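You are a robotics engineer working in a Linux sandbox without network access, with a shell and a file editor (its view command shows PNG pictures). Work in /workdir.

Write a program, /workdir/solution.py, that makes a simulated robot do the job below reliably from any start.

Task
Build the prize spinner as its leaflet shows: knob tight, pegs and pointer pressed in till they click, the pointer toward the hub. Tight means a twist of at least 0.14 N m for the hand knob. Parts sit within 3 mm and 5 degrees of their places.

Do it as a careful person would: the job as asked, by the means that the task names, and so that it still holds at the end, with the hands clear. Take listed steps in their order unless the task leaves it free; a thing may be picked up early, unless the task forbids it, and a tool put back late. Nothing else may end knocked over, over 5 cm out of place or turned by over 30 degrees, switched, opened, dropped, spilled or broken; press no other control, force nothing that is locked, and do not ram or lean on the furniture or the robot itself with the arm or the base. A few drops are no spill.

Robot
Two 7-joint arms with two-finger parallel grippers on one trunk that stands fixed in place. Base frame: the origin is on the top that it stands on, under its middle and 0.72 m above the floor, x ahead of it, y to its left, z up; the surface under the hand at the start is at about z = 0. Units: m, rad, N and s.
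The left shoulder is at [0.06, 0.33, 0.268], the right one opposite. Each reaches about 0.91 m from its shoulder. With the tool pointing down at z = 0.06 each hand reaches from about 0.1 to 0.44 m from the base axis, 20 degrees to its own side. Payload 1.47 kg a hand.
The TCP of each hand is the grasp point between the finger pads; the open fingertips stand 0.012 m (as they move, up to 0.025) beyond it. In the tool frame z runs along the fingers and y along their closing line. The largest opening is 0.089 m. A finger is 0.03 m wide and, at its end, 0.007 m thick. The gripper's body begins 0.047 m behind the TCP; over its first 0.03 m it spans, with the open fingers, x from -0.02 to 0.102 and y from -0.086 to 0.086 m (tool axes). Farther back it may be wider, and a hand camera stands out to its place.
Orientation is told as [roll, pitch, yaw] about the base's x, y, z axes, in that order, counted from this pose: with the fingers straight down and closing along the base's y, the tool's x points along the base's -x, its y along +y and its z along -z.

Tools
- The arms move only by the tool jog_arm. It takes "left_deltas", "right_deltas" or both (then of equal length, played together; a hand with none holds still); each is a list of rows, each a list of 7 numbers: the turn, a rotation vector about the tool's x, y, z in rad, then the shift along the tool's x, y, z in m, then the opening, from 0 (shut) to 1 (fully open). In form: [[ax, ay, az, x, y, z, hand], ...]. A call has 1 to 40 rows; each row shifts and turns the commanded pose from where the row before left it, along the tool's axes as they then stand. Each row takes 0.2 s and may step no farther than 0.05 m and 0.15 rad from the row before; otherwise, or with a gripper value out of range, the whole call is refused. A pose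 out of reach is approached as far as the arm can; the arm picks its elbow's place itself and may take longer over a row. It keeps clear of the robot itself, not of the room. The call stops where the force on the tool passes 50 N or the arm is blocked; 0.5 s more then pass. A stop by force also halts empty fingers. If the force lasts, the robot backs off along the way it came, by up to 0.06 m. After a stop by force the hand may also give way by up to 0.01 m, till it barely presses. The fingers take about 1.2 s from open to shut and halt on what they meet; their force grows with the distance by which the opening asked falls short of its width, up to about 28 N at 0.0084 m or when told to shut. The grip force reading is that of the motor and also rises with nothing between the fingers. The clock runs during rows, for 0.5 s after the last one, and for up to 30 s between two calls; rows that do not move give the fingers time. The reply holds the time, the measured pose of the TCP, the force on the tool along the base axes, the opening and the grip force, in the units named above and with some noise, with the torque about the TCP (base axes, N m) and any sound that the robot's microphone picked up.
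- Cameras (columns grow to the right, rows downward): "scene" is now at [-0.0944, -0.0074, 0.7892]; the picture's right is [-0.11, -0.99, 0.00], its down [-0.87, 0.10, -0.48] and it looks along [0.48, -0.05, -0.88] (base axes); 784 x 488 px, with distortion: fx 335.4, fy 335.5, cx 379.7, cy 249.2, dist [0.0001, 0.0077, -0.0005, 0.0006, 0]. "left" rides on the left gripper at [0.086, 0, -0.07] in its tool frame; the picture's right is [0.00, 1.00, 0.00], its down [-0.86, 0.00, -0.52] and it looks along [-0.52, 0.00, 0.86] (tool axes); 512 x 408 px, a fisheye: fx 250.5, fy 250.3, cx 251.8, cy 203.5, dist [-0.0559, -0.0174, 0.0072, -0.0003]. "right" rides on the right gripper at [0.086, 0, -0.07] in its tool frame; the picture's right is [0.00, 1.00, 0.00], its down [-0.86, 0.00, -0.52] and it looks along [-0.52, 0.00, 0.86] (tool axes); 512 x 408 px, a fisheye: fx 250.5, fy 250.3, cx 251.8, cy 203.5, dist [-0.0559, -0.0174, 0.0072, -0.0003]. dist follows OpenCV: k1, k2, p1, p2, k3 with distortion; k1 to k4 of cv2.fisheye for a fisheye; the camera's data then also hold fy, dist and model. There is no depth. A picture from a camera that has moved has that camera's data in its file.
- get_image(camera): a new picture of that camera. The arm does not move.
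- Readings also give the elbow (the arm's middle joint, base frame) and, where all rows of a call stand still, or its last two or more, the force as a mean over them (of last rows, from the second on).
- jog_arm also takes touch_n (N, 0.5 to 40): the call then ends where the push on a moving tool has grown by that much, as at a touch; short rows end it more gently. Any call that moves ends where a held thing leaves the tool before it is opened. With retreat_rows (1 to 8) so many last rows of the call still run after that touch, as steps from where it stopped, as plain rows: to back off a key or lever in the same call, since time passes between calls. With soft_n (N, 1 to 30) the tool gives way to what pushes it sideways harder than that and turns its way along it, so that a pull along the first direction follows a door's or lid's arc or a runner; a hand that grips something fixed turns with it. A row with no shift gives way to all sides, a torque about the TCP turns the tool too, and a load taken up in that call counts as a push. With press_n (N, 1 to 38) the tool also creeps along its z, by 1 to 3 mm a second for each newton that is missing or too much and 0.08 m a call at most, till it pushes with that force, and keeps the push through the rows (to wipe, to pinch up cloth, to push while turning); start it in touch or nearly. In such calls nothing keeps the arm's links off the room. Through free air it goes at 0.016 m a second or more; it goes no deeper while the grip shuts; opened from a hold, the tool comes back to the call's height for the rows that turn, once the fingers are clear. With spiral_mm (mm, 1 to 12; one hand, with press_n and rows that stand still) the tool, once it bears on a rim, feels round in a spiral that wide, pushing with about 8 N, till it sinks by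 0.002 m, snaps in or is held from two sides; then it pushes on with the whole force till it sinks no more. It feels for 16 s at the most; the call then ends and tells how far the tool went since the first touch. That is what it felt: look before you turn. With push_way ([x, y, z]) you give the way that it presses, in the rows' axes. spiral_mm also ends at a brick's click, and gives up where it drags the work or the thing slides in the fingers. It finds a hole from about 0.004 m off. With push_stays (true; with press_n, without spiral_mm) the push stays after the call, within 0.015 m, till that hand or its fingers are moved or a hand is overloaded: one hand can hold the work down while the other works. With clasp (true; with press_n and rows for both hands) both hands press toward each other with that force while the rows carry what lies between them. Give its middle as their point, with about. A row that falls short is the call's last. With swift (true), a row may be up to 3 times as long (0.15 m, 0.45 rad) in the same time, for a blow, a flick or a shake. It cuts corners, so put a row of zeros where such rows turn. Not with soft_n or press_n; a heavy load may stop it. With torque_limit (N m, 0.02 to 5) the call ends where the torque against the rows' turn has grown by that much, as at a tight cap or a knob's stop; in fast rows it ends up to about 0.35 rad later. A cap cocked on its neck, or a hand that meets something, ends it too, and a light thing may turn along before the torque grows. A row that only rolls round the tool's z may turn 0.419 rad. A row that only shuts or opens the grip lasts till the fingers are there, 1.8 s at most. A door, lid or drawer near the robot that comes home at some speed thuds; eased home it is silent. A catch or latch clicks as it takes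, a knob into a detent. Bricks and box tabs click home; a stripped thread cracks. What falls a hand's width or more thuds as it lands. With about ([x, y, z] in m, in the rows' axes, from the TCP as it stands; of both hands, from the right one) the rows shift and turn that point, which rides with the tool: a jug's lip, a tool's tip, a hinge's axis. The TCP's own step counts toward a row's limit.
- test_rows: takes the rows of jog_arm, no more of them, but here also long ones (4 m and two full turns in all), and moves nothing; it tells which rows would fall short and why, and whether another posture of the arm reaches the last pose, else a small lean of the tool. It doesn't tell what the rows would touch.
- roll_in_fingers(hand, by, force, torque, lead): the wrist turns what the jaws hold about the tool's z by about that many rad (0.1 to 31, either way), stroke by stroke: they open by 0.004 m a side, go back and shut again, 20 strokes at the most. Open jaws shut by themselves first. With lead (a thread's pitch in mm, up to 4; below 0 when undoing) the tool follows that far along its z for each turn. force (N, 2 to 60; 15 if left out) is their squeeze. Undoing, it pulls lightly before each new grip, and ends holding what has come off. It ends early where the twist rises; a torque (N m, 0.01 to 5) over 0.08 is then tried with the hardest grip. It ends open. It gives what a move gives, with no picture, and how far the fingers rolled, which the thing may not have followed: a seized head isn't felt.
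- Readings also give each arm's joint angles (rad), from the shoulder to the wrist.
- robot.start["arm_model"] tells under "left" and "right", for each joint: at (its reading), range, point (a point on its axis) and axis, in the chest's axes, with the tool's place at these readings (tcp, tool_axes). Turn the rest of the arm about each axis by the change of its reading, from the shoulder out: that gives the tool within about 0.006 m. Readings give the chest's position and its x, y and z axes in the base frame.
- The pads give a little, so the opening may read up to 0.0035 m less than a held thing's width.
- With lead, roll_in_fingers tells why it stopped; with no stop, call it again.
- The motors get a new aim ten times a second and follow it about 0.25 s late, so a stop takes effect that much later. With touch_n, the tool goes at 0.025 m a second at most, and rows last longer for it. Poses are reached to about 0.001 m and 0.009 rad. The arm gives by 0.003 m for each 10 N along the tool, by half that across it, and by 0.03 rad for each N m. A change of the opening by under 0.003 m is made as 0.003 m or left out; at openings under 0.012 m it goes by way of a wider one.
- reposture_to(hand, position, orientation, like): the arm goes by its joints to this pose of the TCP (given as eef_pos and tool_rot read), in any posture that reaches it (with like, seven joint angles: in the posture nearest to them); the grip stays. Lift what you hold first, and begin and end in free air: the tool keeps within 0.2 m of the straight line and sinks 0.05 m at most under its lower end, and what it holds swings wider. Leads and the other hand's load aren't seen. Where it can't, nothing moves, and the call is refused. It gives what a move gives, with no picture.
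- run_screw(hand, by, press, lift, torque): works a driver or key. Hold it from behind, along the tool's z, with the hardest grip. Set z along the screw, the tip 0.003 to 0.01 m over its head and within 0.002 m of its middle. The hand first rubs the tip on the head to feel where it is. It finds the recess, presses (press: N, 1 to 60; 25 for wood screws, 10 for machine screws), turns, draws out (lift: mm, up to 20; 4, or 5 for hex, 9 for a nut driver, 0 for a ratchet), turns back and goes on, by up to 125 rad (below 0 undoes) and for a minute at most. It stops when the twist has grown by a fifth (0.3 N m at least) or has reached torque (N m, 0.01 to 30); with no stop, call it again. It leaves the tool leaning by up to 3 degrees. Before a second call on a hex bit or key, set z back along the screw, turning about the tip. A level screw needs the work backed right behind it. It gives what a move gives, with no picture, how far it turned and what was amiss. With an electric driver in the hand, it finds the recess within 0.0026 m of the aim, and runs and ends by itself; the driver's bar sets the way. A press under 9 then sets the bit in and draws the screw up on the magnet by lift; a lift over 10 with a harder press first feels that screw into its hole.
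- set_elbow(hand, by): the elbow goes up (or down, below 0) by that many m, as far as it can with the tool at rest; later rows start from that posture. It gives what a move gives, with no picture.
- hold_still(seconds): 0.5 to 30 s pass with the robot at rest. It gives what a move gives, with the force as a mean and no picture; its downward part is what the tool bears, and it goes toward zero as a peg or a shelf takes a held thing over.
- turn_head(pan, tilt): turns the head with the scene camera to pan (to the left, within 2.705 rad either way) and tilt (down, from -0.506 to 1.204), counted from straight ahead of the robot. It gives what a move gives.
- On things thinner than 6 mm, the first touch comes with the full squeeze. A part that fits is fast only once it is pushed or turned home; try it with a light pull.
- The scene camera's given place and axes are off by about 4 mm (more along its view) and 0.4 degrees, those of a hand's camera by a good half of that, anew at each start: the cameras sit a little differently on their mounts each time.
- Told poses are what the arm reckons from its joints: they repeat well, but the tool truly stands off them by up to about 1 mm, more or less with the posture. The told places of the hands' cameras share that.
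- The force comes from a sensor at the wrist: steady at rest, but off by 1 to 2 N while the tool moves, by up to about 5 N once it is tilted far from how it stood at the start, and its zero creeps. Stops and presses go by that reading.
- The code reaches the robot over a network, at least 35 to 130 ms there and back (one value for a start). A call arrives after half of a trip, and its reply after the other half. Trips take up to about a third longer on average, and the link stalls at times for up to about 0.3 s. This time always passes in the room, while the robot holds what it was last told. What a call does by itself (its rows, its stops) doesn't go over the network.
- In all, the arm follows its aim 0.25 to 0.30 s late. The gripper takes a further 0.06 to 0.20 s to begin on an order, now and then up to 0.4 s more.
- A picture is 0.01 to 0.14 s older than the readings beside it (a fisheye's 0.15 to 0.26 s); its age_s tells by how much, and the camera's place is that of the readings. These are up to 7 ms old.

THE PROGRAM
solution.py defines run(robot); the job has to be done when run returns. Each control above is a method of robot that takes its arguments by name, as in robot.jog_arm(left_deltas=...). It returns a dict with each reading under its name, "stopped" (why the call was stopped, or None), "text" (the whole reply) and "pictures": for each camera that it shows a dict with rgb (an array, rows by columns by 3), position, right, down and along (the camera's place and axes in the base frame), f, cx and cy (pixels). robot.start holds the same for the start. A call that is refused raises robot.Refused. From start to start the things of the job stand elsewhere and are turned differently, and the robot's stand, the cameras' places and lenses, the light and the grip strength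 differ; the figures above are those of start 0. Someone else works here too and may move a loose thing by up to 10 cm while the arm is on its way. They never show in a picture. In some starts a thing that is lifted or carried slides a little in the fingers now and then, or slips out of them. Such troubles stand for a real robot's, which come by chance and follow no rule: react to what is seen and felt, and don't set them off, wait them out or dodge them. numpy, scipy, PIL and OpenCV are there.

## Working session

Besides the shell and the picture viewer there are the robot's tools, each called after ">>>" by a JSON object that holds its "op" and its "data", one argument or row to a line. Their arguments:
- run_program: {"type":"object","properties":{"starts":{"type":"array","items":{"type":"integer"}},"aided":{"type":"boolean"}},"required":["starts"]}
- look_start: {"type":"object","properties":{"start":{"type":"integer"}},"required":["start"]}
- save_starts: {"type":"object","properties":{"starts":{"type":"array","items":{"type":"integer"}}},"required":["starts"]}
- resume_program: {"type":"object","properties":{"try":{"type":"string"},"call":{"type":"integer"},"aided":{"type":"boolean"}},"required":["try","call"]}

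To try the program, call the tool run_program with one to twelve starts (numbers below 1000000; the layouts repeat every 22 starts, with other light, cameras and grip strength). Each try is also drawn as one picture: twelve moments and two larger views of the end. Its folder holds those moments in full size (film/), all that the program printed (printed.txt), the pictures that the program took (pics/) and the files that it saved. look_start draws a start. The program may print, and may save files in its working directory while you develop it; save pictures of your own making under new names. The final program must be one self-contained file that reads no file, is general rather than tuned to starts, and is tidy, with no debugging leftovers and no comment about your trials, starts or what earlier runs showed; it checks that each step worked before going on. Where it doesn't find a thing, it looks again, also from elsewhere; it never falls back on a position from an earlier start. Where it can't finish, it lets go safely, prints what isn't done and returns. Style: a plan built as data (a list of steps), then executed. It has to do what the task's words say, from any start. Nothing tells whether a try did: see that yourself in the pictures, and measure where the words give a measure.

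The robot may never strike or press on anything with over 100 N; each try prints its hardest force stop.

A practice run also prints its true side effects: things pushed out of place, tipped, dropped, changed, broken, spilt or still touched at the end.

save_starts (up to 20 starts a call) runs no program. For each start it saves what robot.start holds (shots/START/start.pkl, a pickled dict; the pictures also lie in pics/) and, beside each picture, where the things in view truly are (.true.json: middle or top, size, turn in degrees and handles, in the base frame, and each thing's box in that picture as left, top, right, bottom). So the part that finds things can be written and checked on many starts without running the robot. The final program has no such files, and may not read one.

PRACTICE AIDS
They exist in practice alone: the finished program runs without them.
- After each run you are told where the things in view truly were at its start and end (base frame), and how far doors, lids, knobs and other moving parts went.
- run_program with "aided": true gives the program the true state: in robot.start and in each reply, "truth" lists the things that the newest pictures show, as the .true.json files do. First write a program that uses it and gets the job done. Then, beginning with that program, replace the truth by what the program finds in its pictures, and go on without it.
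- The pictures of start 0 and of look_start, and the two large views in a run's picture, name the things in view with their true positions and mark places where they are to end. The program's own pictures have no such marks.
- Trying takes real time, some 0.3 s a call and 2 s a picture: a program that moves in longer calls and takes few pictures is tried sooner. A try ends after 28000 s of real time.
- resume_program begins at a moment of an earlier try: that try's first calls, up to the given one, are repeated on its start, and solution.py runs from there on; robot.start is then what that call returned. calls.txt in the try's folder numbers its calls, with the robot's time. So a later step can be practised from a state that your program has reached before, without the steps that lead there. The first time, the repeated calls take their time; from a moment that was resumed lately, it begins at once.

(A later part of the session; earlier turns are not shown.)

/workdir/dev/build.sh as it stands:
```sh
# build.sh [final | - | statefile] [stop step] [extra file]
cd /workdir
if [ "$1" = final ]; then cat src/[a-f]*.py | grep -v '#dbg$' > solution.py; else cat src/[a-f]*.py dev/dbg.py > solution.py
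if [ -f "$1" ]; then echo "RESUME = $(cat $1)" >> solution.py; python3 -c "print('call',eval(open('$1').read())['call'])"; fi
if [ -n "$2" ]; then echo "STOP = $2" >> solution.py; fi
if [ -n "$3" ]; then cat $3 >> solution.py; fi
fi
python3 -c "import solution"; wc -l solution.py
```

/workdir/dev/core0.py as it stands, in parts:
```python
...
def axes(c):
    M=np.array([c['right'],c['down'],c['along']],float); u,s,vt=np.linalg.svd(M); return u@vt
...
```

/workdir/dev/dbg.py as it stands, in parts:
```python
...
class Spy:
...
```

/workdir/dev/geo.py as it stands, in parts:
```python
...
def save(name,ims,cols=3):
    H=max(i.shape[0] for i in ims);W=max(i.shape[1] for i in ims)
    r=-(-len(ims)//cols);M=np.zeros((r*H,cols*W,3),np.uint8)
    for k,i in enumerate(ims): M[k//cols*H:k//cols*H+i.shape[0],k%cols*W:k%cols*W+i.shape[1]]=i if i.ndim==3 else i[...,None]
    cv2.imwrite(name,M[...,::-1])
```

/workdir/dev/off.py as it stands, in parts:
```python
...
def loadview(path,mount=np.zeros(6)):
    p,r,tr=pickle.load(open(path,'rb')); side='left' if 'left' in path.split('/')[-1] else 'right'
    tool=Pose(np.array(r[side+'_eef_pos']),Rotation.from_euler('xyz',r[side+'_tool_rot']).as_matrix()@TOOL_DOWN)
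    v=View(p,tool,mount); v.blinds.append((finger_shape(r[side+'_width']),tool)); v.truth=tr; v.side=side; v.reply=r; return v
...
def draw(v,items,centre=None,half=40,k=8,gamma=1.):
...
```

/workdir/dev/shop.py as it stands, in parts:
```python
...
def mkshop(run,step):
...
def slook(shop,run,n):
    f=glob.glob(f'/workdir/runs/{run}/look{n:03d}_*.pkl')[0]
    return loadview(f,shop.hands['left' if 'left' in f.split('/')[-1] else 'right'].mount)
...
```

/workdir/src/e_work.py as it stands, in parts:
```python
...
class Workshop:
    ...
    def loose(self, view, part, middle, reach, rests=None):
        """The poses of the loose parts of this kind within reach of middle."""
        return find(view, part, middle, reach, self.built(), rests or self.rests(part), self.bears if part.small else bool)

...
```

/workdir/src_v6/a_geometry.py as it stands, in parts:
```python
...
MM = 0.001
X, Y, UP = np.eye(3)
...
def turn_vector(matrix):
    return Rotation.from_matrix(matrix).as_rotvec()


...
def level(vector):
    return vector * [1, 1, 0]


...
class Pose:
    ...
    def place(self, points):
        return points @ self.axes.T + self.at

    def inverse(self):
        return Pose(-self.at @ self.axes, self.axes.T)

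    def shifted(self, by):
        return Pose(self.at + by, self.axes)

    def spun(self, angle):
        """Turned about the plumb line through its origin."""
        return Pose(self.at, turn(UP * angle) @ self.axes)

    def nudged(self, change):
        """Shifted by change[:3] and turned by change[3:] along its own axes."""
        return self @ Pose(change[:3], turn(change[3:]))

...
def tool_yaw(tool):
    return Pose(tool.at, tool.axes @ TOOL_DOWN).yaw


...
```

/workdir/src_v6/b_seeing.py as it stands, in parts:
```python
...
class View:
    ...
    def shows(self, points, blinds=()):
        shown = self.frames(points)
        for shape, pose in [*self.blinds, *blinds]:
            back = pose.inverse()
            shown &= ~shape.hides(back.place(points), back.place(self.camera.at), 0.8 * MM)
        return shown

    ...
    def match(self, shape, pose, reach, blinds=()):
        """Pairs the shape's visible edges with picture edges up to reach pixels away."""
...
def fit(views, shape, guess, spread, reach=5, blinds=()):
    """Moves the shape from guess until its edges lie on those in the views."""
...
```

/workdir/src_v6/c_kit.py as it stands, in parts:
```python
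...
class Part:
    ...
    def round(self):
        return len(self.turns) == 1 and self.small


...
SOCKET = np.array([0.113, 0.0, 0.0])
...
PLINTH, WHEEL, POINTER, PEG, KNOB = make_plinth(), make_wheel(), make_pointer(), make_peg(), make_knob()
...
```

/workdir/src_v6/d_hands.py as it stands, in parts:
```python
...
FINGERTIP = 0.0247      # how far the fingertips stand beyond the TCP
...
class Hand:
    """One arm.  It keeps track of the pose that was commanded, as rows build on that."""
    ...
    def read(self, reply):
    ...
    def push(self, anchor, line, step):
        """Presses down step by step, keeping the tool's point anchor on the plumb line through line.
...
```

```bash
cd /workdir; echo ------37; grep -v '^$' runs/052_start37/printed.txt | grep -n 'found peg\|found topp\|^[a-z=]\|gripped\|foot' | cut -c1-260 | sed -n '/press in peg 1 /,$p' | cut -c1-200 | head -120
```

```text
------37
120:== press in peg 1 (call 172, look 39, t 407)
121:    found peg [(274.6, -347.1, 14.0, 1.0), (217.2, -229.2, 14.0, 1.0), (215.8, -287.4, 14.0, 1.0), (276.1, -288.8, 14.0, 1.0), (277.4, -230.7, 14.0, 1.0), (273.4, -405.3, 14.0, 1.0), (214.5, -345.
122:    found peg [(274.9, -346.2, 14.0, 1.0)]
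123:    found peg [(273.4, -404.5, 14.0, 1.0), (213.4, -403.0, 14.0, 1.0), (214.8, -344.8, 14.0, 1.0), (274.9, -346.2, 14.0, 1.0), (216.2, -286.6, 14.0, 1.0), (276.6, -288.0, 14.0, 1.0)]
125:    found peg [(275.5, -346.5, 14.0, 1.0)]
126:   foot [ 274.9147 -346.7178   15.2922]
127:    found peg [(275.5, -346.5, 14.0, 1.0)]
129:  gripped 0.012 [ 0.4444 -0.2244 -0.1073]
146:== turn the wheel on after peg 1 (call 201, look 44, t 461)
148:== press in peg 2 (call 205, look 45, t 467)
149:    found peg [(216.7, -229.2, 14.0, 1.0)]
150:    found peg [(275.7, -289.0, 14.0, 1.0), (277.0, -230.6, 14.0, 1.0), (215.4, -287.6, 14.0, 1.0), (216.7, -229.2, 14.0, 1.0)]
152:    found peg [(217.7, -229.0, 14.0, 1.0)]
153:   foot [ 217.3733 -229.5461   15.2844]
154:    found peg [(217.7, -229.0, 14.0, 1.0)]
156:  gripped 0.012 [0.219  0.1138 0.4927]
183:== turn the wheel on after peg 2 (call 243, look 50, t 523)
185:== press in peg 3 (call 247, look 51, t 529)
186:    found peg [(215.6, -287.1, 14.0, 1.0)]
187:    found peg [(215.6, -287.1, 14.0, 1.0), (214.2, -345.4, 14.0, 1.0), (275.9, -288.5, 14.0, 1.0), (277.3, -230.2, 14.0, 1.0)]
189:    found peg [(216.3, -287.1, 14.0, 1.0)]
190:   foot [ 215.9727 -287.4386   15.016 ]
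191:    found peg [(216.3, -287.1, 14.0, 1.0)]
193:  gripped 0.012 [0.0556 0.2509 0.0927]
258:== turn the wheel on after peg 3 (call 328, look 61, t 639)
260:== press in peg 4 (call 332, look 62, t 644)
261:    found peg [(276.1, -288.7, 14.0, 1.0)]
262:    found peg [(214.5, -345.6, 14.0, 1.0), (276.1, -288.7, 14.0, 1.0), (277.6, -230.5, 14.0, 1.0)]
264:    found peg [(276.3, -288.7, 14.0, 1.0)]
265:   foot [ 276.149  -288.8364   14.399 ]
266:    found peg [(276.3, -288.7, 14.0, 1.0)]
268:  gripped 0.0117 [ 0.5416  0.2508 -0.3073]
310:== turn the wheel on after peg 4 (call 387, look 69, t 724)
312:== press in peg 5 (call 391, look 70, t 730)
313:    found peg [(277.2, -230.3, 14.0, 1.0)]
314:    found peg [(277.2, -230.3, 14.0, 1.0)]
316:    found peg [(277.6, -230.6, 14.0, 1.0)]
317:   foot [ 277.3716 -230.6468   14.4715]
318:    found peg [(277.6, -230.6, 14.0, 1.0)]
320:  gripped 0.012 [-0.2871 -0.4115 -0.3073]
343:== turn the wheel on after peg 5 (call 425, look 75, t 783)
345:== press in peg 6 (call 429, look 76, t 789)
346:    found peg [(273.7, -404.3, 14.0, 1.0)]
347:    found peg [(213.4, -403.0, 14.0, 1.0), (273.7, -404.3, 14.0, 1.0), (214.7, -344.7, 14.0, 1.0)]
349:    found peg [(274.2, -404.9, 14.0, 1.0)]
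350:   foot [ 273.5638 -404.8799   15.4698]
351:    found peg [(274.2, -404.9, 14.0, 1.0)]
353:  gripped 0.0117 [-0.1008 -0.3651 -0.3073]
371:== turn the wheel on after peg 6 (call 457, look 80, t 839)
373:== press in peg 7 (call 461, look 81, t 845)
374:    found peg [(215.0, -345.5, 14.0, 1.0)]
375:    found peg [(213.5, -403.7, 14.0, 1.0), (215.0, -345.5, 14.0, 1.0)]
377:    found peg [(215.4, -345.3, 14.0, 1.0)]
378:   foot [ 215.1276 -345.5505   14.582 ]
379:    found peg [(215.4, -345.3, 14.0, 1.0)]
381:  gripped 0.012 [ 0.4656  0.2083 -0.3073]
404:== turn the wheel on after peg 7 (call 495, look 86, t 901)
406:== press in peg 8 (call 499, look 87, t 906)
407:    found peg [(298.2, -99.8, 69.2, 0.9)]
408:    found peg [(348.1, -65.3, 69.2, 0.97)]
409:    found peg [(205.2, -118.7, 69.2, 1.0)]
410:press in peg 8: the peg is nowhere to be seen
421:    found toppled peg [(351.3, -252.6, 12.0, 0.72)]
422:    found toppled peg [(350.3, -248.4, 12.0, 0.61)]
423:    found toppled peg [(350.4, -249.1, 12.0, 0.74)]
424:    found toppled peg [(350.2, -248.8, 12.0, 0.64)]
425:    found toppled peg [(350.2, -249.6, 12.0, 0.68)]
426:    found toppled peg [(350.1, -249.8, 12.0, 0.78)]
427:look for a toppled peg: the toppled peg could not be picked up
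438:    found peg [(213.4, -403.4, 14.0, 1.0)]
439:    found peg [(213.7, -403.2, 14.0, 1.0)]
440:    found peg [(213.7, -403.2, 14.0, 1.0)]
442:    found peg [(214.3, -403.6, 14.0, 1.0)]
443:   foot [ 213.7535 -403.5762   15.111 ]
444:    found peg [(214.3, -403.6, 14.0, 1.0)]
446:  gripped 0.0117 [ 0.056  -0.1961  0.2927]
480:== turn the wheel on after peg 8 (call 672, look 156, t 1261)
482:== check the pegs (call 676, look 157, t 1266)
493:== press in the pointer (call 678, look 158, t 1270)
499:   foot [ 366.7467 -248.2112   14.8128]
502:  gripped 0.0216 [0.5277 0.4465 0.2   ]
526:== look the spinner over (call 721, look 163, t 1330)
538:== clear the hand away (call 724, look 164, t 1335)
```

```bash
cd /workdir; grep -v '^$' runs/052_start27/printed.txt | sed -n '/== look the spinner/,$p' | cut -c1-200 | tail -4; echo; grep -v '^$' runs/052_start26/printed.txt | sed -n '/== press in the pointer/,/== look/p' | cut -c1-200 | tail -24; cat dev/off.py; sed -n 405,440p <(grep -v '^$' runs/052_start37/printed.txt) | cut -c1-200; ls runs/052_start27/film
```

```text
   plinth yaw 2.38
  pointer [-5.2866 -0.8419  0.    ] 0.955162525177002 93
== clear the hand away (call 541, look 97, t 937)
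The spinner is built.

     tap 12 [ 0.4 -0.3 -0.9] 1.7
     tap 13 [ 2.2 -0.1 -0.4] 4.5
     tap 14 [ 0.7  0.8 -0.9] 2.4
     tap 15 [ 0.8 -1.2 -0.7] 2.8
     tap 16 [ 2.3  0.5 -0.2] 4.1
     tap 17 [ 0.  -0.  -1.9] 0.3
     tap 17 [ 0.3 -0.3 -3.1] 0.1
     push z 33.21 F -0.1 side [-0.1 -0.2] f [ 0.  -0.4]
     push z 31.01 F 0.0 side [-0.5 -0.3] f [-0.3 -0.5]
     push z 29.51 F 0.0 side [-0.3 -0.1] f [ 0.1 -0.5]
     push z 27.71 F 0.1 side [-0.03  0.34] f [-0.1 -0.4]
     push z 26.71 F 0.6 side [0.07 0.24] f [-0.3 -0.4]
     push z 26.61 F 4.5 side [0.06 0.17] f [-1.2 -1. ]
     push z 26.51 F 7.3 side [0.36 0.47] f [-2.3 -1.6]
     push z 90.70 F -0.3 side [0.14 0.26] f [ 0.  -0.7]
     push z 89.70 F -0.3 side [0.04 0.46] f [ 0.2 -0.4]
     push z 88.90 F 2.7 side [0.48 0.37] f [-0.8 -0.8]
     push z 88.90 F 4.4 side [ 0.64 -0.04] f [-1.3 -0.7]
     push z 88.70 F 8.2 side [0.58 0.27] f [-1.5 -1. ]
     push z 88.70 F 11.9 side [0.41 0.57] f [-1.4 -1.3]
     push z 88.60 F 13.7 side [0.36 0.38] f [-1.7 -1.2]
   ~ 619 jog_arm ['heard: snap']
     push z 87.60 F 15.9 side [-0.03  0.51] f [-2.9 -1.2]
== look the spinner over (call 620, look 105, t 1036)
import sys,glob,pickle,re
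sys.path.insert(0,'/workdir/dev')
for f in sorted(glob.glob('/workdir/src/[a-c]*.py')): exec(open(f).read())
from geo import save
np.set_printoptions(precision=2,suppress=True,linewidth=220)
def loadview(path,mount=np.zeros(6)):
    p,r,tr=pickle.load(open(path,'rb')); side='left' if 'left' in path.split('/')[-1] else 'right'
    tool=Pose(np.array(r[side+'_eef_pos']),Rotation.from_euler('xyz',r[side+'_tool_rot']).as_matrix()@TOOL_DOWN)
    v=View(p,tool,mount); v.blinds.append((finger_shape(r[side+'_width']),tool)); v.truth=tr; v.side=side; v.reply=r; return v
def look(run,n,mount=np.zeros(6)): return loadview(glob.glob(f'/workdir/runs/{run}/look{n:03d}_*.pkl')[0],mount)
def oldview(path,side,width,mount=np.zeros(6)):
    p,r=pickle.load(open(path,'rb'))
    A=np.array([[0,1,0],[-.857,0,-.515],[-.515,0,.857]]).T
    u,_,vt=np.linalg.svd(np.array([p['right'],p['down'],p['along']]).T); R=(u@vt)@A.T
    tool=Pose(np.array(p['position'])-R@[.086,0,-.07],R)
    v=View(p,tool,mount); v.blinds.append((finger_shape(width),tool)); v.truth=r.get('truth'); return v
def draw(v,items,centre=None,half=40,k=8,gamma=1.):
    im=(255*(np.clip(v.image,0,255)/255)**gamma).astype(np.uint8)
    if centre is None: c=np.array([256,204]); x0,y0=0,0; crop=im
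    else:
        c=v.project(centre[None])[0].round().astype(int); x0,y0=c-half
        crop=cv2.copyMakeBorder(im,200,200,200,200,cv2.BORDER_CONSTANT)[y0+200:y0+200+2*half,x0+200:x0+200+2*half]
    crop=cv2.resize(crop,None,fx=k,fy=k,interpolation=cv2.INTER_CUBIC)
    for shape,pose,*bl in items:
        m=v.match(shape,pose,1.5,*bl)
        for p,q,w in zip(v.project(pose.place(m.points)),m.pixels,m.weights):
            a=tuple(int(t) for t in (p-[x0,y0]+.5)*k); b=tuple(int(t) for t in (q-[x0,y0]+.5)*k)
            cv2.circle(crop,a,1,(0,255,0) if w>.3 else (255,0,255),-1)
            if w>.3 and k>3: cv2.line(crop,a,b,(0,255,255),1)
    return crop
   follow [274.9033 -86.234   60.1192] yaw -46.66 tilt 0.03 sup 0.91 97
== press in peg 8 (call 499, look 87, t 906)
    found peg [(298.2, -99.8, 69.2, 0.9)]
    found peg [(348.1, -65.3, 69.2, 0.97)]
    found peg [(205.2, -118.7, 69.2, 1.0)]
press in peg 8: the peg is nowhere to be seen
   follow [274.8859 -86.4901  60.1346] yaw -46.71 tilt 0.05 sup 0.92 133
   survey 0 True 0.49 1.00
   survey 1 True 0.54 0.94
   survey 2 True 0.48 0.89
   survey 3 True 0.45 0.92
   survey 4 True 0.55 1.00
   survey 5 True 0.38 1.00
   survey 6 True 0.53 0.98
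   survey 7 False 1.00 0.14
   plinth yaw -1.52
    found toppled peg [(351.3, -252.6, 12.0, 0.72)]
    found toppled peg [(350.3, -248.4, 12.0, 0.61)]
    found toppled peg [(350.4, -249.1, 12.0, 0.74)]
    found toppled peg [(350.2, -248.8, 12.0, 0.64)]
    found toppled peg [(350.2, -249.6, 12.0, 0.68)]
    found toppled peg [(350.1, -249.8, 12.0, 0.78)]
look for a toppled peg: the toppled peg could not be picked up
   follow [275.1434 -86.2707  60.1363] yaw -46.74 tilt 0.03 sup 0.94 133
   survey 0 True 0.53 1.00
   survey 1 True 0.60 0.89
   survey 2 True 0.41 0.93
   survey 3 True 0.45 0.92
   survey 4 True 0.57 0.98
   survey 5 True 0.40 1.00
   survey 6 True 0.55 0.96
   survey 7 False 1.00 0.19
   plinth yaw -1.51
    found peg [(213.4, -403.4, 14.0, 1.0)]
    found peg [(213.7, -403.2, 14.0, 1.0)]
    found peg [(213.7, -403.2, 14.0, 1.0)]
00_0s.png
01_24s.png
02_56s.png
03_82s.png
04_104s.png
05_148s.png
06_188s.png
07_407s.png
08_514s.png
09_636s.png
10_870s.png
11_941s.png
```

View /workdir/runs/052_start27/film.png

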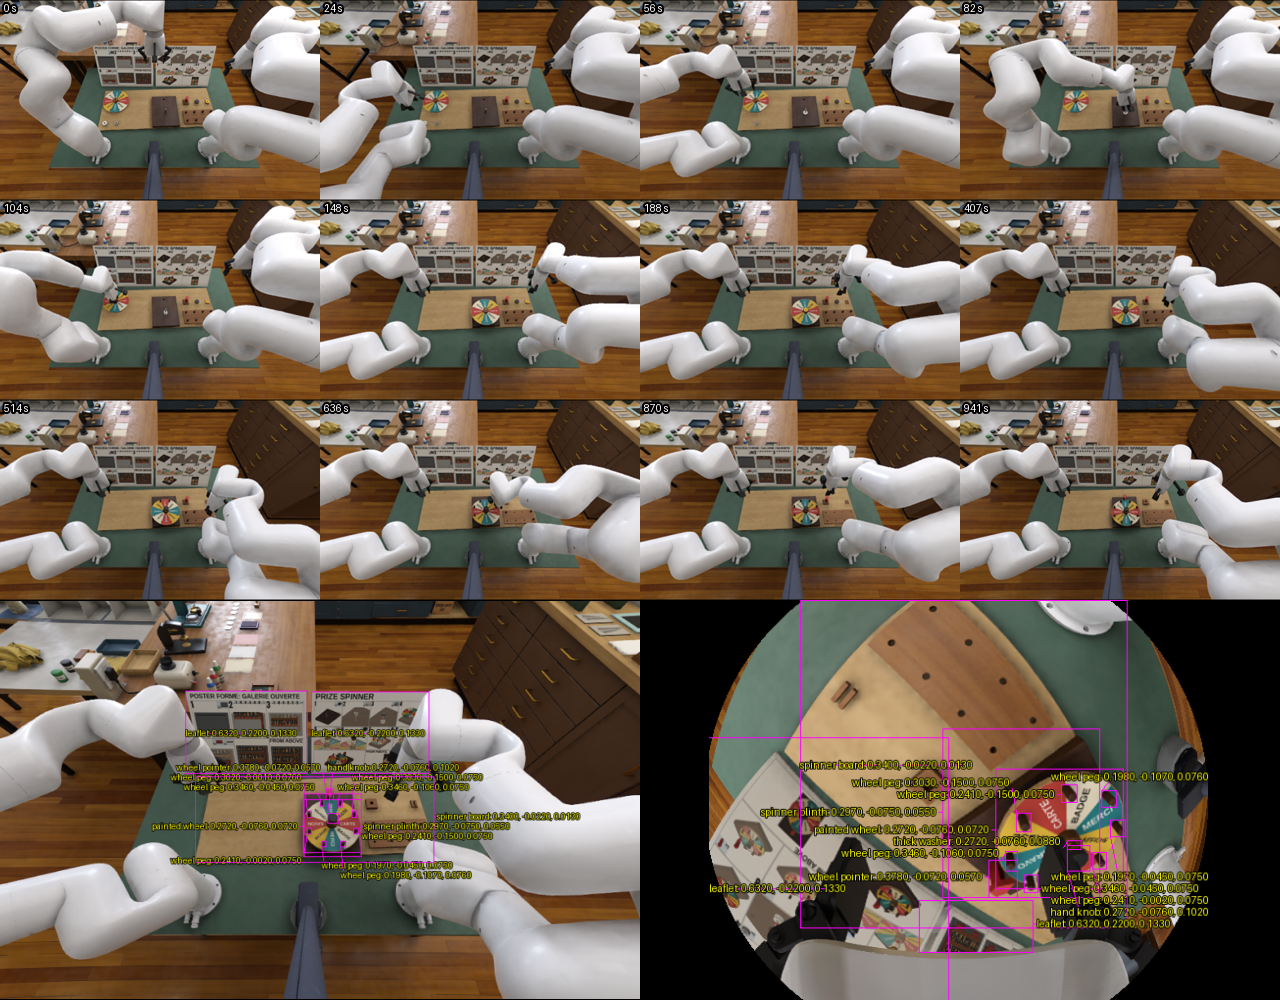

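```bash
cd /workdir; sed -n '505,540p' runs/052_start27/calls.txt | cut -c1-220
```

```text
505 902.8 s jog_arm
506 904.1 s jog_arm
507 905.1 s jog_arm
508 906.3 s jog_arm
509 907.5 s jog_arm
510 908.5 s jog_arm
511 909.5 s jog_arm
512 912.7 s jog_arm
513 913.2 s get_image
514 914.6 s jog_arm
515 915.4 s jog_arm
516 916.8 s jog_arm
517 917.7 s jog_arm
518 918.5 s jog_arm
519 919.3 s jog_arm
520 920.1 s jog_arm
521 920.9 s jog_arm
522 921.7 s jog_arm
523 922.5 s jog_arm
524 923.3 s jog_arm
525 924.1 s jog_arm
526 924.9 s jog_arm
527 925.7 s jog_arm
528 926.5 s jog_arm
529 927.2 s jog_arm
530 928.0 s jog_arm
531 928.8 s jog_arm
532 929.6 s jog_arm
533 930.4 s jog_arm
534 931.2 s jog_arm
535 932.0 s jog_arm
536 932.8 s jog_arm
537 933.6 s jog_arm
538 934.8 s jog_arm
539 935.8 s jog_arm
540 937.4 s jog_arm
```

```bash
cd /workdir; cat > /tmp/e.py <<'E'
def _run(robot):
    robot = Spy(robot); hand = Hand(robot, 'right')
    print(hand.tool.at, np.degrees(tool_yaw(hand.tool)), hand.force, hand.torque, hand.width)
    def show():
        for cam in ('right','scene'):
            r = robot.get_image(camera=cam)
        print('  T', [(t['name'], t['centre'], t.get('tilt')) for t in r['truth'] if 'pointer' in t['name'] or 'plinth' in t['name']], hand.tool.at, hand.force, hand.torque, hand.width)
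    show()
    hand.opening = 0.0; hand.aim = hand.tool.shifted(UP*-0.3*MM*hand.force[2]); hand.idle = 0
    for i, h in zip(range(7), hand.push(UP*FINGERTIP, hand.tool.place(UP*FINGERTIP), 1.6*MM)): show()
E
sh dev/build.sh - 99 /tmp/e.py
```

```text
1734 solution.py
```

>>> {"op": "resume_program", "data": {
  "try": "052_start27",
  "call": 522,
  "aided": true
}}

```text
start 27: the program ran to its end; ended at 922 s after 2 calls; force stops 0; side effects: spinner pointer is still touched; picture: runs/053_start27/film.png
truly, at the start (base frame, m): spinner plinth middle [0.302, -0.073, 0.055], turned -88.0 degrees; axle collar middle [0.21, 0.328, 0.019], turned -88.0 degrees; thrust bearing middle [0.213, 0.253, 0.017], turned -88.0 degrees; thick washer middle [0.38, -0.388, 0.022], turned -88.0 degrees; painted wheel middle [0.385, 0.283, 0.026], turned -88.0 degrees; wheel peg middle [0.228, -0.222, 0.029], turned 2.0 degrees; wheel peg middle [0.231, -0.28, 0.029], turned 2.0 degrees; wheel peg middle [0.233, -0.338, 0.029], turned 2.0 degrees; wheel peg middle [0.236, -0.396, 0.029], turned 2.0 degrees; wheel peg middle [0.288, -0.219, 0.029], turned 2.0 degrees; wheel peg middle [0.291, -0.277, 0.029], turned 2.0 degrees; wheel peg middle [0.293, -0.335, 0.029], turned 2.0 degrees; wheel peg middle [0.296, -0.393, 0.029], turned 2.0 degrees; hand knob middle [0.377, -0.31, 0.023], turned 2.0 degrees; wheel pointer middle [0.372, -0.231, 0.046], turned -88.0 degrees; spinner board middle [0.34, -0.022, 0.013], turned -88.0 degrees
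truly, at the end (base frame, m): spinner plinth middle [0.302, -0.074, 0.055], turned -87.0 degrees; axle collar middle [0.277, -0.075, 0.043], turned -103.0 degrees; thrust bearing middle [0.277, -0.075, 0.054], turned -61.0 degrees; thick washer middle [0.277, -0.075, 0.088], turned -157.0 degrees; painted wheel middle [0.277, -0.075, 0.072], turned -89.0 degrees; wheel peg middle [0.202, -0.045, 0.075], turned -91.0 degrees; wheel peg middle [0.248, -0.149, 0.075], turned 24.0 degrees; wheel peg middle [0.203, -0.107, 0.076], turned -4.0 degrees; wheel peg middle [0.352, -0.104, 0.075], turned 147.0 degrees; wheel peg middle [0.351, -0.043, 0.075], turned 147.0 degrees; wheel peg middle [0.245, -0.001, 0.075], turned -110.0 degrees; wheel peg middle [0.309, -0.148, 0.075], turned 83.0 degrees; wheel peg middle [0.307, 0.001, 0.076], turned -126.0 degrees; hand knob middle [0.277, -0.075, 0.102], turned 98.0 degrees; wheel pointer middle [0.376, -0.071, 0.063], turned -87.0 degrees; spinner board middle [0.34, -0.022, 0.013], turned -88.0 degrees
```

```bash
cd /workdir; grep -v '^$' runs/053_start27/printed.txt | cut -c1-330 | head -30; ls runs/053_start27 runs/053_start27/pics
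```

```text
[ 0.3915 -0.0695  0.1151] 89.78225731349998 [-1.9  0.4  9.4] [-0.01  0.09 -0.03] 0.0
   T look 0 [392.0, -70.0, 115.0] [('pointer', 376, -71, 63, 20)]
Traceback (most recent call last):
  File "solution.py", line 1720, in run
    try: _run(robot)
         ~~~~^^^^^^^
  File "solution.py", line 1732, in _run
    show()
    ~~~~^^
  File "solution.py", line 1730, in show
    r = robot.get_image(camera=cam)
  File "solution.py", line 1678, in call
    tcp = np.array(s.last[cam + '_eef_pos'])
                   ~~~~~~^^^^^^^^^^^^^^^^^^
KeyError: 'scene_eef_pos'
runs/053_start27:
calls.txt
film
film.png
look000_right.pkl
look001_scene.pkl
pics
printed.txt
solution.py

runs/053_start27/pics:
573_right.json
573_right.png
574_scene.json
574_scene.png
```

```bash
cd /workdir; ls runs/052_start27/look09*; cat > /tmp/v.py <<'E'
exec(open('/workdir/dev/shop.py').read())
shop=mkshop('052_start27',25)
ims=[]
for n in (92,93,94,95):
    v=slook(shop,'052_start27',n)
    c=v.tool.place(UP*0.03) if n<95 else shop.plinth.place(SOCKET+UP*.02)
    ims.append(draw(v,[],c,half=80,k=3,gamma=.7))
shop2=mkshop('052_start26',25)
v=slook(shop2,'052_start26',104); ims.append(draw(v,[],v.tool.place(UP*.03),half=80,k=3,gamma=.7))
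v=loadview('runs/053_start27/look000_right.pkl'); ims.append(draw(v,[],v.tool.place(UP*.04),half=80,k=3,gamma=.7))
save('/tmp/o.png',ims,3)
E
python3 /tmp/v.py
```

```text
runs/052_start27/look090_right.pkl
runs/052_start27/look091_right.pkl
runs/052_start27/look092_right.pkl
runs/052_start27/look093_right.pkl
runs/052_start27/look094_right.pkl
runs/052_start27/look095_right.pkl
runs/052_start27/look096_right.pkl
```

View /tmp/o.png

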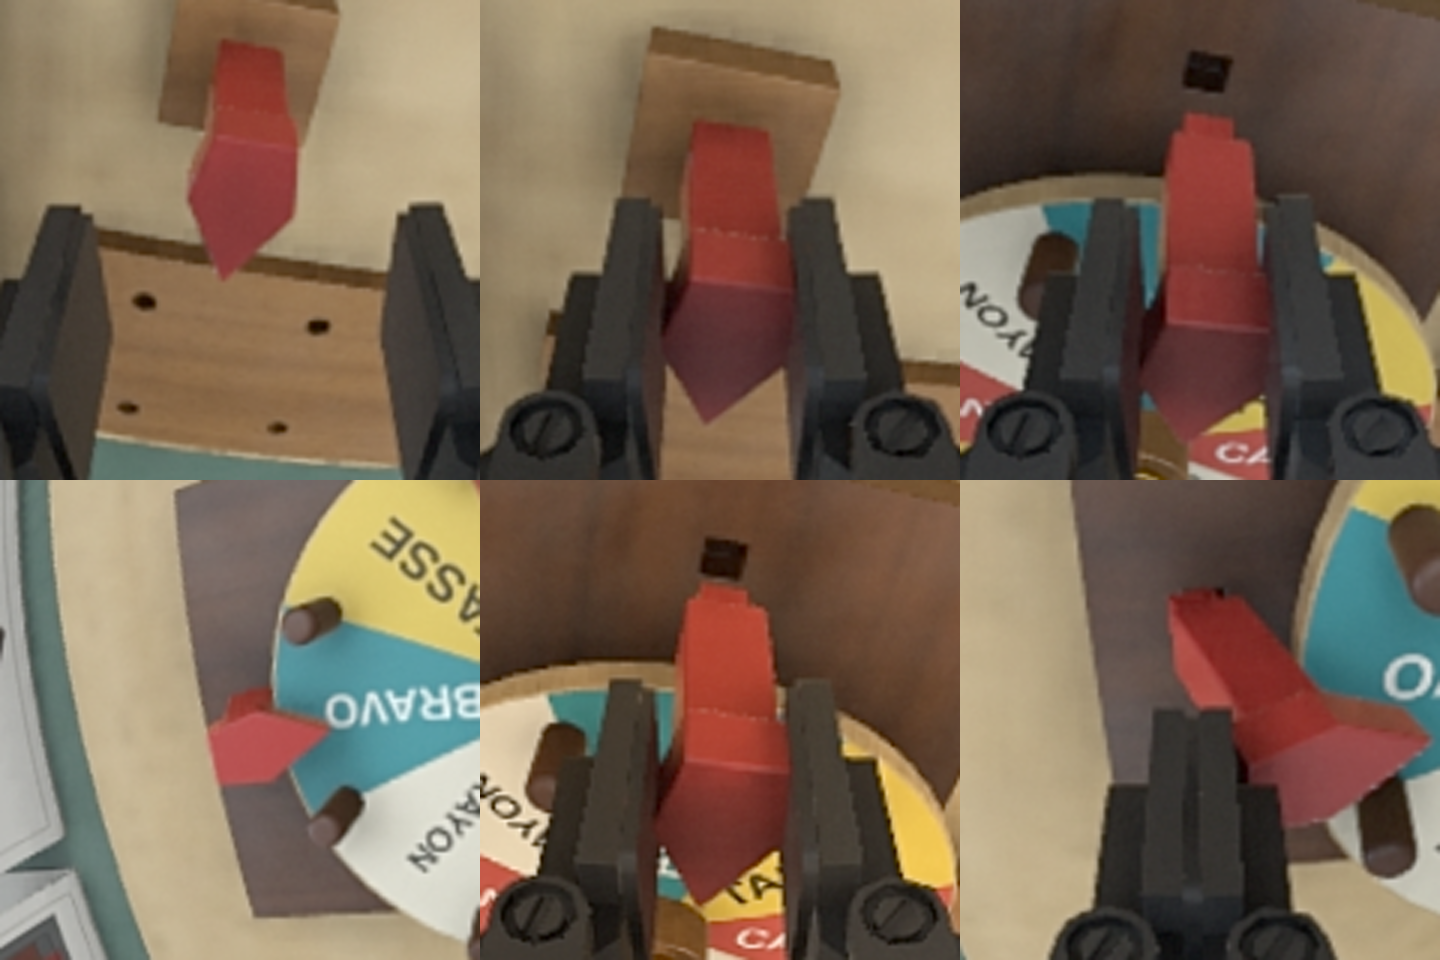

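```bash
cd /workdir; grep -n get_image runs/052_start27/calls.txt | tail -8; cat > /tmp/e.py <<'E'
def _run(robot):
    robot = Spy(robot); hand = Hand(robot, 'right')
    r = robot.get_image(camera='right')
    print('  T', [t for t in r['truth'] if 'pointer' in t['name'] or 'plinth' in t['name']], hand.tool.at, hand.tool.axes, hand.force, hand.torque, hand.width)
E
sh dev/build.sh - 99 /tmp/e.py
```

```text
479:479 860.8 s get_image
481:481 864.1 s get_image
483:483 870.4 s get_image
486:486 881.9 s get_image
490:490 888.1 s get_image
494:494 893.1 s get_image
513:513 913.2 s get_image
541:541 937.9 s get_image
1728 solution.py
```

>>> {"op": "resume_program", "data": {
  "try": "052_start27",
  "call": 494,
  "aided": true
}}

```text
start 27: the program ran to its end; ended at 893 s after 1 calls; force stops 0; side effects: spinner pointer is still touched; picture: runs/054_start27/film.png
truly, at the start (base frame, m): spinner plinth middle [0.302, -0.073, 0.055], turned -88.0 degrees; axle collar middle [0.21, 0.328, 0.019], turned -88.0 degrees; thrust bearing middle [0.213, 0.253, 0.017], turned -88.0 degrees; thick washer middle [0.38, -0.388, 0.022], turned -88.0 degrees; painted wheel middle [0.385, 0.283, 0.026], turned -88.0 degrees; wheel peg middle [0.228, -0.222, 0.029], turned 2.0 degrees; wheel peg middle [0.231, -0.28, 0.029], turned 2.0 degrees; wheel peg middle [0.233, -0.338, 0.029], turned 2.0 degrees; wheel peg middle [0.236, -0.396, 0.029], turned 2.0 degrees; wheel peg middle [0.288, -0.219, 0.029], turned 2.0 degrees; wheel peg middle [0.291, -0.277, 0.029], turned 2.0 degrees; wheel peg middle [0.293, -0.335, 0.029], turned 2.0 degrees; wheel peg middle [0.296, -0.393, 0.029], turned 2.0 degrees; hand knob middle [0.377, -0.31,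 0.023], turned 2.0 degrees; wheel pointer middle [0.372, -0.231, 0.046], turned -88.0 degrees; spinner board middle [0.34, -0.022, 0.013], turned -88.0 degrees
truly, at the end (base frame, m): spinner plinth middle [0.302, -0.074, 0.055], turned -87.0 degrees; axle collar middle [0.277, -0.075, 0.043], turned -103.0 degrees; thrust bearing middle [0.277, -0.075, 0.054], turned -61.0 degrees; thick washer middle [0.277, -0.075, 0.088], turned -157.0 degrees; painted wheel middle [0.277, -0.075, 0.072], turned -89.0 degrees; wheel peg middle [0.202, -0.045, 0.075], turned -91.0 degrees; wheel peg middle [0.248, -0.149, 0.075], turned 24.0 degrees; wheel peg middle [0.203, -0.107, 0.076], turned -4.0 degrees; wheel peg middle [0.352, -0.104, 0.075], turned 147.0 degrees; wheel peg middle [0.351, -0.042, 0.075], turned 147.0 degrees; wheel peg middle [0.245, -0.001, 0.075], turned -109.0 degrees; wheel peg middle [0.309, -0.148, 0.075], turned 83.0 degrees; wheel peg middle [0.307, 0.001, 0.076], turned -126.0 degrees; hand knob middle [0.277, -0.075, 0.102], turned 98.0 degrees; wheel pointer middle [0.381, -0.071, 0.096], turned -85.0 degrees; spinner board middle [0.34, -0.022, 0.013], turned -88.0 degrees
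```

```bash
cd /workdir; grep -v '^$' runs/054_start27/printed.txt | cut -c1-900 | head; cat > /tmp/v.py <<'E'
exec(open('/workdir/dev/shop.py').read())
shop=mkshop('052_start27',25)
v3=slook(shop,'052_start27',93); v=slook(shop,'052_start27',94)
pose=Pose(np.array([.3793,-.2307,.014+shop.height_error])).spun(np.radians(2))
print(shop.height_error, v.tool.at, np.degrees(tool_yaw(v.tool)))
s=fit([v3],POINTER.shape,pose,[2*MM,2*MM,0,0,0,.1],8); hold=v3.tool.inverse()@s.pose; print('grip',s.support,hold.at/MM, np.degrees(s.pose.yaw))
before=v.tool@hold; print('before',before.at/MM, before.place(np.array([-6.4,0,32])*MM)/MM)
for name,spread in (('xz',[5*MM,1*MM,5*MM,0,0,.05]),('x pitch',[5*MM,1*MM,0,0,.2,.05]),('all',[5*MM,1*MM,5*MM,0,.2,.05])):
  for dx,dz in ((0,0),(-4,0),(4,0),(0,4),(0,-4),(-4,4)):
    s=fit([v],POINTER.shape,before.nudged(np.r_[dx*MM,0,dz*MM,0,0,0]),spread,8); ch=before.inverse()@s.pose
    print(name,dx,dz,'%.2f'%s.support,s.count,ch.at/MM,np.degrees(turn_vector(ch.axes)))
E
python3 /tmp/v.py
```

```text
   T look 0 [390.0, -69.0, 133.0] [('pointer', 381, -71, 96, 5)]
  T [{'name': 'spinner plinth', 'centre': [0.302, -0.074, 0.055], 'size': [0.18, 0.23, 0.086], 'yaw': -87.0, 'tilt': 0, 'foot_top_z': [0.012, 0.098]}, {'name': 'wheel pointer', 'centre': [0.381, -0.071, 0.096], 'size': [0.022, 0.037, 0.064], 'yaw': -85.0, 'tilt': 5, 'foot_top_z': [0.062, 0.13]}] [ 0.3899 -0.0694  0.1327] [[ 0.969   0.247   0.0009]
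 [ 0.247  -0.969   0.0044]
 [ 0.002  -0.004  -1.    ]] [0.1 0.4 0.2] [-0.06 -0.01 -0.03] 0.0216
0.00040619609456061384 [ 0.39 -0.07  0.13] -165.69916516833405
grip 0.6252108216285706 [-0.38  0.79 71.2 ] 6.148424448342697
before [389.7  -70.25  61.1 ] [383.31 -71.08  93.09]
xz 0 0 0.62 118 [0.37 0.14 5.04] [ 0.   -0.   -0.48]
xz -4 0 0.65 113 [0.46 0.02 5.28] [ 0.   -0.   -1.02]
xz 4 0 0.57 111 [-0.97 -0.59 -4.5 ] [ 0.   -0.    3.39]
xz 0 4 0.65 112 [0.48 0.02 5.31] [ 0.   -0.   -0.97]
xz 0 -4 0.58 111 [-1.04 -0.59 -4.6 ] [0.   0.   3.25]
xz -4 4 0.61 105 [-7.39 -1.39  0.3 ] [-0.   -0.   -2.11]
x pitch 0 0 0.54 107 [-2.56 -0.57  0.  ] [-0.    3.84  3.66]
x pitch -4 0 0.66 120 [-2.41 -1.24  0.  ] [ 0.   -5.64 -1.2 ]
x pitch 4 0 0.39 112 [ 3.52 -0.14  0.  ] [ 0.   -0.74  7.62]
x pitch 0 4 0.66 120 [ 0.95 -0.35  4.  ] [ 0.   -4.94  0.31]
x pitch 0 -4 0.53 112 [ 1.5  -0.44 -4.  ] [ 0.   -1.85  5.25]
x pitch -4 4 0.63 120 [ 0.89 -0.37  4.  ] [ 0.   -4.9   0.33]
all 0 0 0.59 115 [-0.54 -0.37  3.93] [-0.    4.22  5.08]
all -4 0 0.72 120 [-1.06 -0.8   2.04] [ 0.   -4.99 -0.7 ]
all 4 0 0.54 115 [-0.05 -0.66 -7.21] [ 0.   -2.75  2.59]
all 0 4 0.71 120 [-1.02 -0.79  2.09] [ 0.   -4.98 -0.7 ]
all 0 -4 0.54 114 [-0.25 -0.72 -7.61] [ 0.   -2.84  2.42]
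all -4 4 0.71 120 [-1.03 -0.79  2.08] [ 0.   -4.98 -0.71]
```

```bash
cd /workdir; python3 - <<'E'
import glob,re
import numpy as np
n={}
for f in sorted(glob.glob('runs/0[45][0-9]_start*/printed.txt')):
    if int(f[5:8]) not in (46,50,52): continue
    last=None; fresh=False
    for l in open(f):
        if 'gripped' in l: fresh=True; seen=0
        m=re.match(r'\s+hold (\w+) \[(.*?)\] \[(.*?)\] sup (\S+) (\d+) tw (\S+)',l)
        if m:
            seen+=1
            part=m[1]; first=seen==(1 if part in('peg','pointer','toppled') else 2)
            if not first: continue
            n[part]=n.get(part,0)+1
            tw=float(m[6]); sup=float(m[4])
            if abs(tw)>1.0 or sup<.6: print(f[5:-12],part,np.array(m[2].split(),float).round(1),np.array(m[3].split(),float).round(1),sup,tw)
print(n)
E
```

```text
046_start13 pointer [-0.6  0.   1.2] [0. 0. 0.] 0.53 0.11
046_start14 peg [-1.1 -0.  -0.2] [-0.  -0.2  0. ] 0.83 -1.02
046_start16 peg [-0.2  0.   1.7] [ 0.  -0.7 -0. ] 0.77 1.76
046_start16 pointer [-0.1  0.   0.7] [0. 0. 0.] 0.4 0.34
046_start18 peg [-0.6  0.   4.5] [0.  0.1 0. ] 0.71 3.53
046_start18 pointer [-0.1 -0.   5.8] [0. 0. 0.] 0.39 -1.31
050_start101 bearing [ 0.8 -0.   0.1] [ 0.  -2.1  0. ] 0.82 1.16
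050_start101 pointer [ 0.9  0.1 -0. ] [-0.  -0.  -0.7] 0.59 0.89
050_start20 peg [-0.4  0.  -0.1] [-0.  -0.1 -0. ] 0.51 -0.4
050_start20 peg [-0.4 -0.  -0.1] [ 0.  -0.2  0. ] 0.55 -0.27
050_start20 peg [-0.4  0.  -0.1] [-0.  -0.5 -0. ] 0.5 -0.15
050_start20 peg [-0.5 -0.  -0.1] [-0.  -0.5  0. ] 0.55 -0.32
050_start20 pointer [-2.   0.8  0. ] [-0.   0.   1.4] 0.65 -2.01
050_start22 peg [0. 0. 0.] [ 0.   0.1 -0. ] 0.59 -0.06
050_start22 peg [-0.3  0.  -0.1] [0.  0.4 0. ] 0.59 -0.53
050_start23 knob [-0.1 -0.   2.2] [-0.  -0.4 -0. ] 0.66 2.27
050_start24 peg [-0.3 -0.   2.8] [ 0.  -0.1 -0. ] 0.8 2.37
050_start25 pointer [ 1.1  0.5 -0. ] [ 0.  -0.   3.1] 0.71 1.07
052_start27 pointer [-0.5  0.8  3.4] [-0.   0.   4.8] 0.5 1.27
052_start28 peg [-0.  0. -0.] [-0.  -0.5 -0. ] 0.52 0.21
052_start28 peg [-1.1  0.  -0.2] [ 0.   0.1 -0. ] 0.56 -1.15
052_start28 peg [-1.  -0.  -0.2] [ 0.  -0.2 -0. ] 0.53 -0.91
052_start28 peg [-1.2  0.  -0.2] [-0.  0.  0.] 0.69 -1.18
052_start29 pointer [-0.1  0.4  1.5] [0.  0.  1.8] 0.72 1.31
{'collar': 27, 'bearing': 27, 'wheel': 27, 'washer': 26, 'knob': 27, 'peg': 211, 'pointer': 26}
```

```bash
cd /workdir; sed -n '484,496p' runs/052_start27/calls.txt; cat > /tmp/e.py <<'E'
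def _run(robot):
    robot = Spy(robot); hand = Hand(robot, 'right')
    r = robot.get_image(camera='right')
    print('  T', [t for t in r['truth'] if 'pointer' in t['name']], hand.tool.at, hand.tool.axes.ravel(), hand.force, hand.torque, hand.width)
E
sh dev/build.sh - 99 /tmp/e.py
```

```text
484 880.4 s jog_arm
485 881.4 s jog_arm
486 881.9 s get_image
487 883.4 s jog_arm
488 886.0 s jog_arm
489 887.6 s jog_arm
490 888.1 s get_image
491 889.7 s jog_arm
492 891.4 s jog_arm
493 892.6 s jog_arm
494 893.1 s get_image
495 894.9 s jog_arm
496 895.7 s jog_arm
1728 solution.py
```

>>> {"op": "resume_program", "data": {
  "try": "052_start27",
  "call": 491,
  "aided": true
}}

```text
start 27: the program ran to its end; ended at 890 s after 1 calls; force stops 0; side effects: spinner pointer is still touched; picture: runs/055_start27/film.png
truly, at the start (base frame, m): spinner plinth middle [0.302, -0.073, 0.055], turned -88.0 degrees; axle collar middle [0.21, 0.328, 0.019], turned -88.0 degrees; thrust bearing middle [0.213, 0.253, 0.017], turned -88.0 degrees; thick washer middle [0.38, -0.388, 0.022], turned -88.0 degrees; painted wheel middle [0.385, 0.283, 0.026], turned -88.0 degrees; wheel peg middle [0.228, -0.222, 0.029], turned 2.0 degrees; wheel peg middle [0.231, -0.28, 0.029], turned 2.0 degrees; wheel peg middle [0.233, -0.338, 0.029], turned 2.0 degrees; wheel peg middle [0.236, -0.396, 0.029], turned 2.0 degrees; wheel peg middle [0.288, -0.219, 0.029], turned 2.0 degrees; wheel peg middle [0.291, -0.277, 0.029], turned 2.0 degrees; wheel peg middle [0.293, -0.335, 0.029], turned 2.0 degrees; wheel peg middle [0.296, -0.393, 0.029], turned 2.0 degrees; hand knob middle [0.377, -0.31, 0.023], turned 2.0 degrees; wheel pointer middle [0.372, -0.231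, 0.046], turned -88.0 degrees; spinner board middle [0.34, -0.022, 0.013], turned -88.0 degrees
truly, at the end (base frame, m): spinner plinth middle [0.302, -0.074, 0.055], turned -87.0 degrees; axle collar middle [0.277, -0.075, 0.043], turned -103.0 degrees; thrust bearing middle [0.277, -0.075, 0.054], turned -61.0 degrees; thick washer middle [0.277, -0.075, 0.088], turned -157.0 degrees; painted wheel middle [0.277, -0.075, 0.072], turned -89.0 degrees; wheel peg middle [0.202, -0.045, 0.075], turned -91.0 degrees; wheel peg middle [0.248, -0.149, 0.075], turned 24.0 degrees; wheel peg middle [0.203, -0.107, 0.076], turned -4.0 degrees; wheel peg middle [0.352, -0.104, 0.075], turned 147.0 degrees; wheel peg middle [0.351, -0.042, 0.075], turned 147.0 degrees; wheel peg middle [0.245, -0.001, 0.075], turned -109.0 degrees; wheel peg middle [0.309, -0.148, 0.075], turned 83.0 degrees; wheel peg middle [0.307, 0.001, 0.076], turned -126.0 degrees; hand knob middle [0.277, -0.075, 0.102], turned 98.0 degrees; wheel pointer middle [0.371, -0.233, 0.169], turned -85.0 degrees; leaflet middle [0.632, -0.22, 0.133], turned -90.0 degrees
```

```bash
cd /workdir; grep -v '^$' runs/055_start27/printed.txt | cut -c1-900 | head -4
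```

```text
   T look 0 [379.0, -231.0, 206.0] [('pointer', 371, -233, 169, 2)]
  T [{'name': 'wheel pointer', 'centre': [0.371, -0.233, 0.169], 'size': [0.022, 0.037, 0.064], 'yaw': -85.0, 'tilt': 2, 'foot_top_z': [0.136, 0.201]}] [ 0.3786 -0.2313  0.2061] [ 0.9668  0.2557  0.0005  0.2557 -0.9667 -0.0019  0.      0.002  -1.    ] [0.2 0.2 0.6] [-0.03  0.   -0.03] 0.0216
```

```bash
cd /workdir; cat > /tmp/v.py <<'E'
exec(open('/workdir/dev/shop.py').read())
shop=mkshop('052_start37',22)
ims=[]; peg=Pose(np.array([.2135,-.4035,.014]))
for n in (39,87,89,90,91,148):
    v=slook(shop,'052_start37',n); print(n,v.tool.at,v.shows(peg.place(PEG.eye)[None]), np.linalg.norm(level(v.camera.at-peg.at)), (v.camera.at-peg.at))
    shop.loose(v,PEG,v.camera.at,.22); shop.loose(v,PEG,peg.at,.05)
    ims.append(draw(v,[(PEG.shape,peg)],k=1))
save('/tmp/o.png',ims,3)
E
python3 /tmp/v.py; grep -v '^$' runs/052_start37/printed.txt | sed -n '121p' 
```

```text
39 [ 0.34 -0.26  0.2 ] [False] 0.10722274327464126 [0.07 0.08 0.26]
    found peg [(274.6, -347.1, 14.0, 1.0), (217.2, -229.2, 14.0, 1.0), (215.8, -287.4, 14.0, 1.0), (276.1, -288.8, 14.0, 1.0), (277.4, -230.7, 14.0, 1.0), (273.4, -405.3, 14.0, 1.0), (214.5, -345.6, 14.0, 1.0)]
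87 [ 0.34 -0.26  0.2 ] [False] 0.10688223411566299 [0.07 0.08 0.26]
    found peg [(298.2, -99.8, 69.2, 0.9)]
89 [ 0.3  -0.07  0.2 ] [False] 0.25890518787232525 [0.07 0.25 0.26]
90 [0.3  0.03 0.2 ] [False] 0.3571374787351158 [0.08 0.35 0.26]
91 [ 0.31 -0.17  0.2 ] [False] 0.1635874115588269 [0.06 0.15 0.26]
    found peg [(348.1, -65.3, 69.2, 0.97)]
148 [ 0.33 -0.15  0.2 ] [False] 0.19087836414098175 [0.08 0.17 0.26]
    found peg [(274.6, -347.1, 14.0, 1.0), (217.2, -229.2, 14.0, 1.0), (215.8, -287.4, 14.0, 1.0), (276.1, -288.8, 14.0, 1.0), (277.4, -230.7, 14.0, 1.0), (273.4, -405.3, 14.0, 1.0), (214.5, -345.6, 14.0, 1.0)]
```

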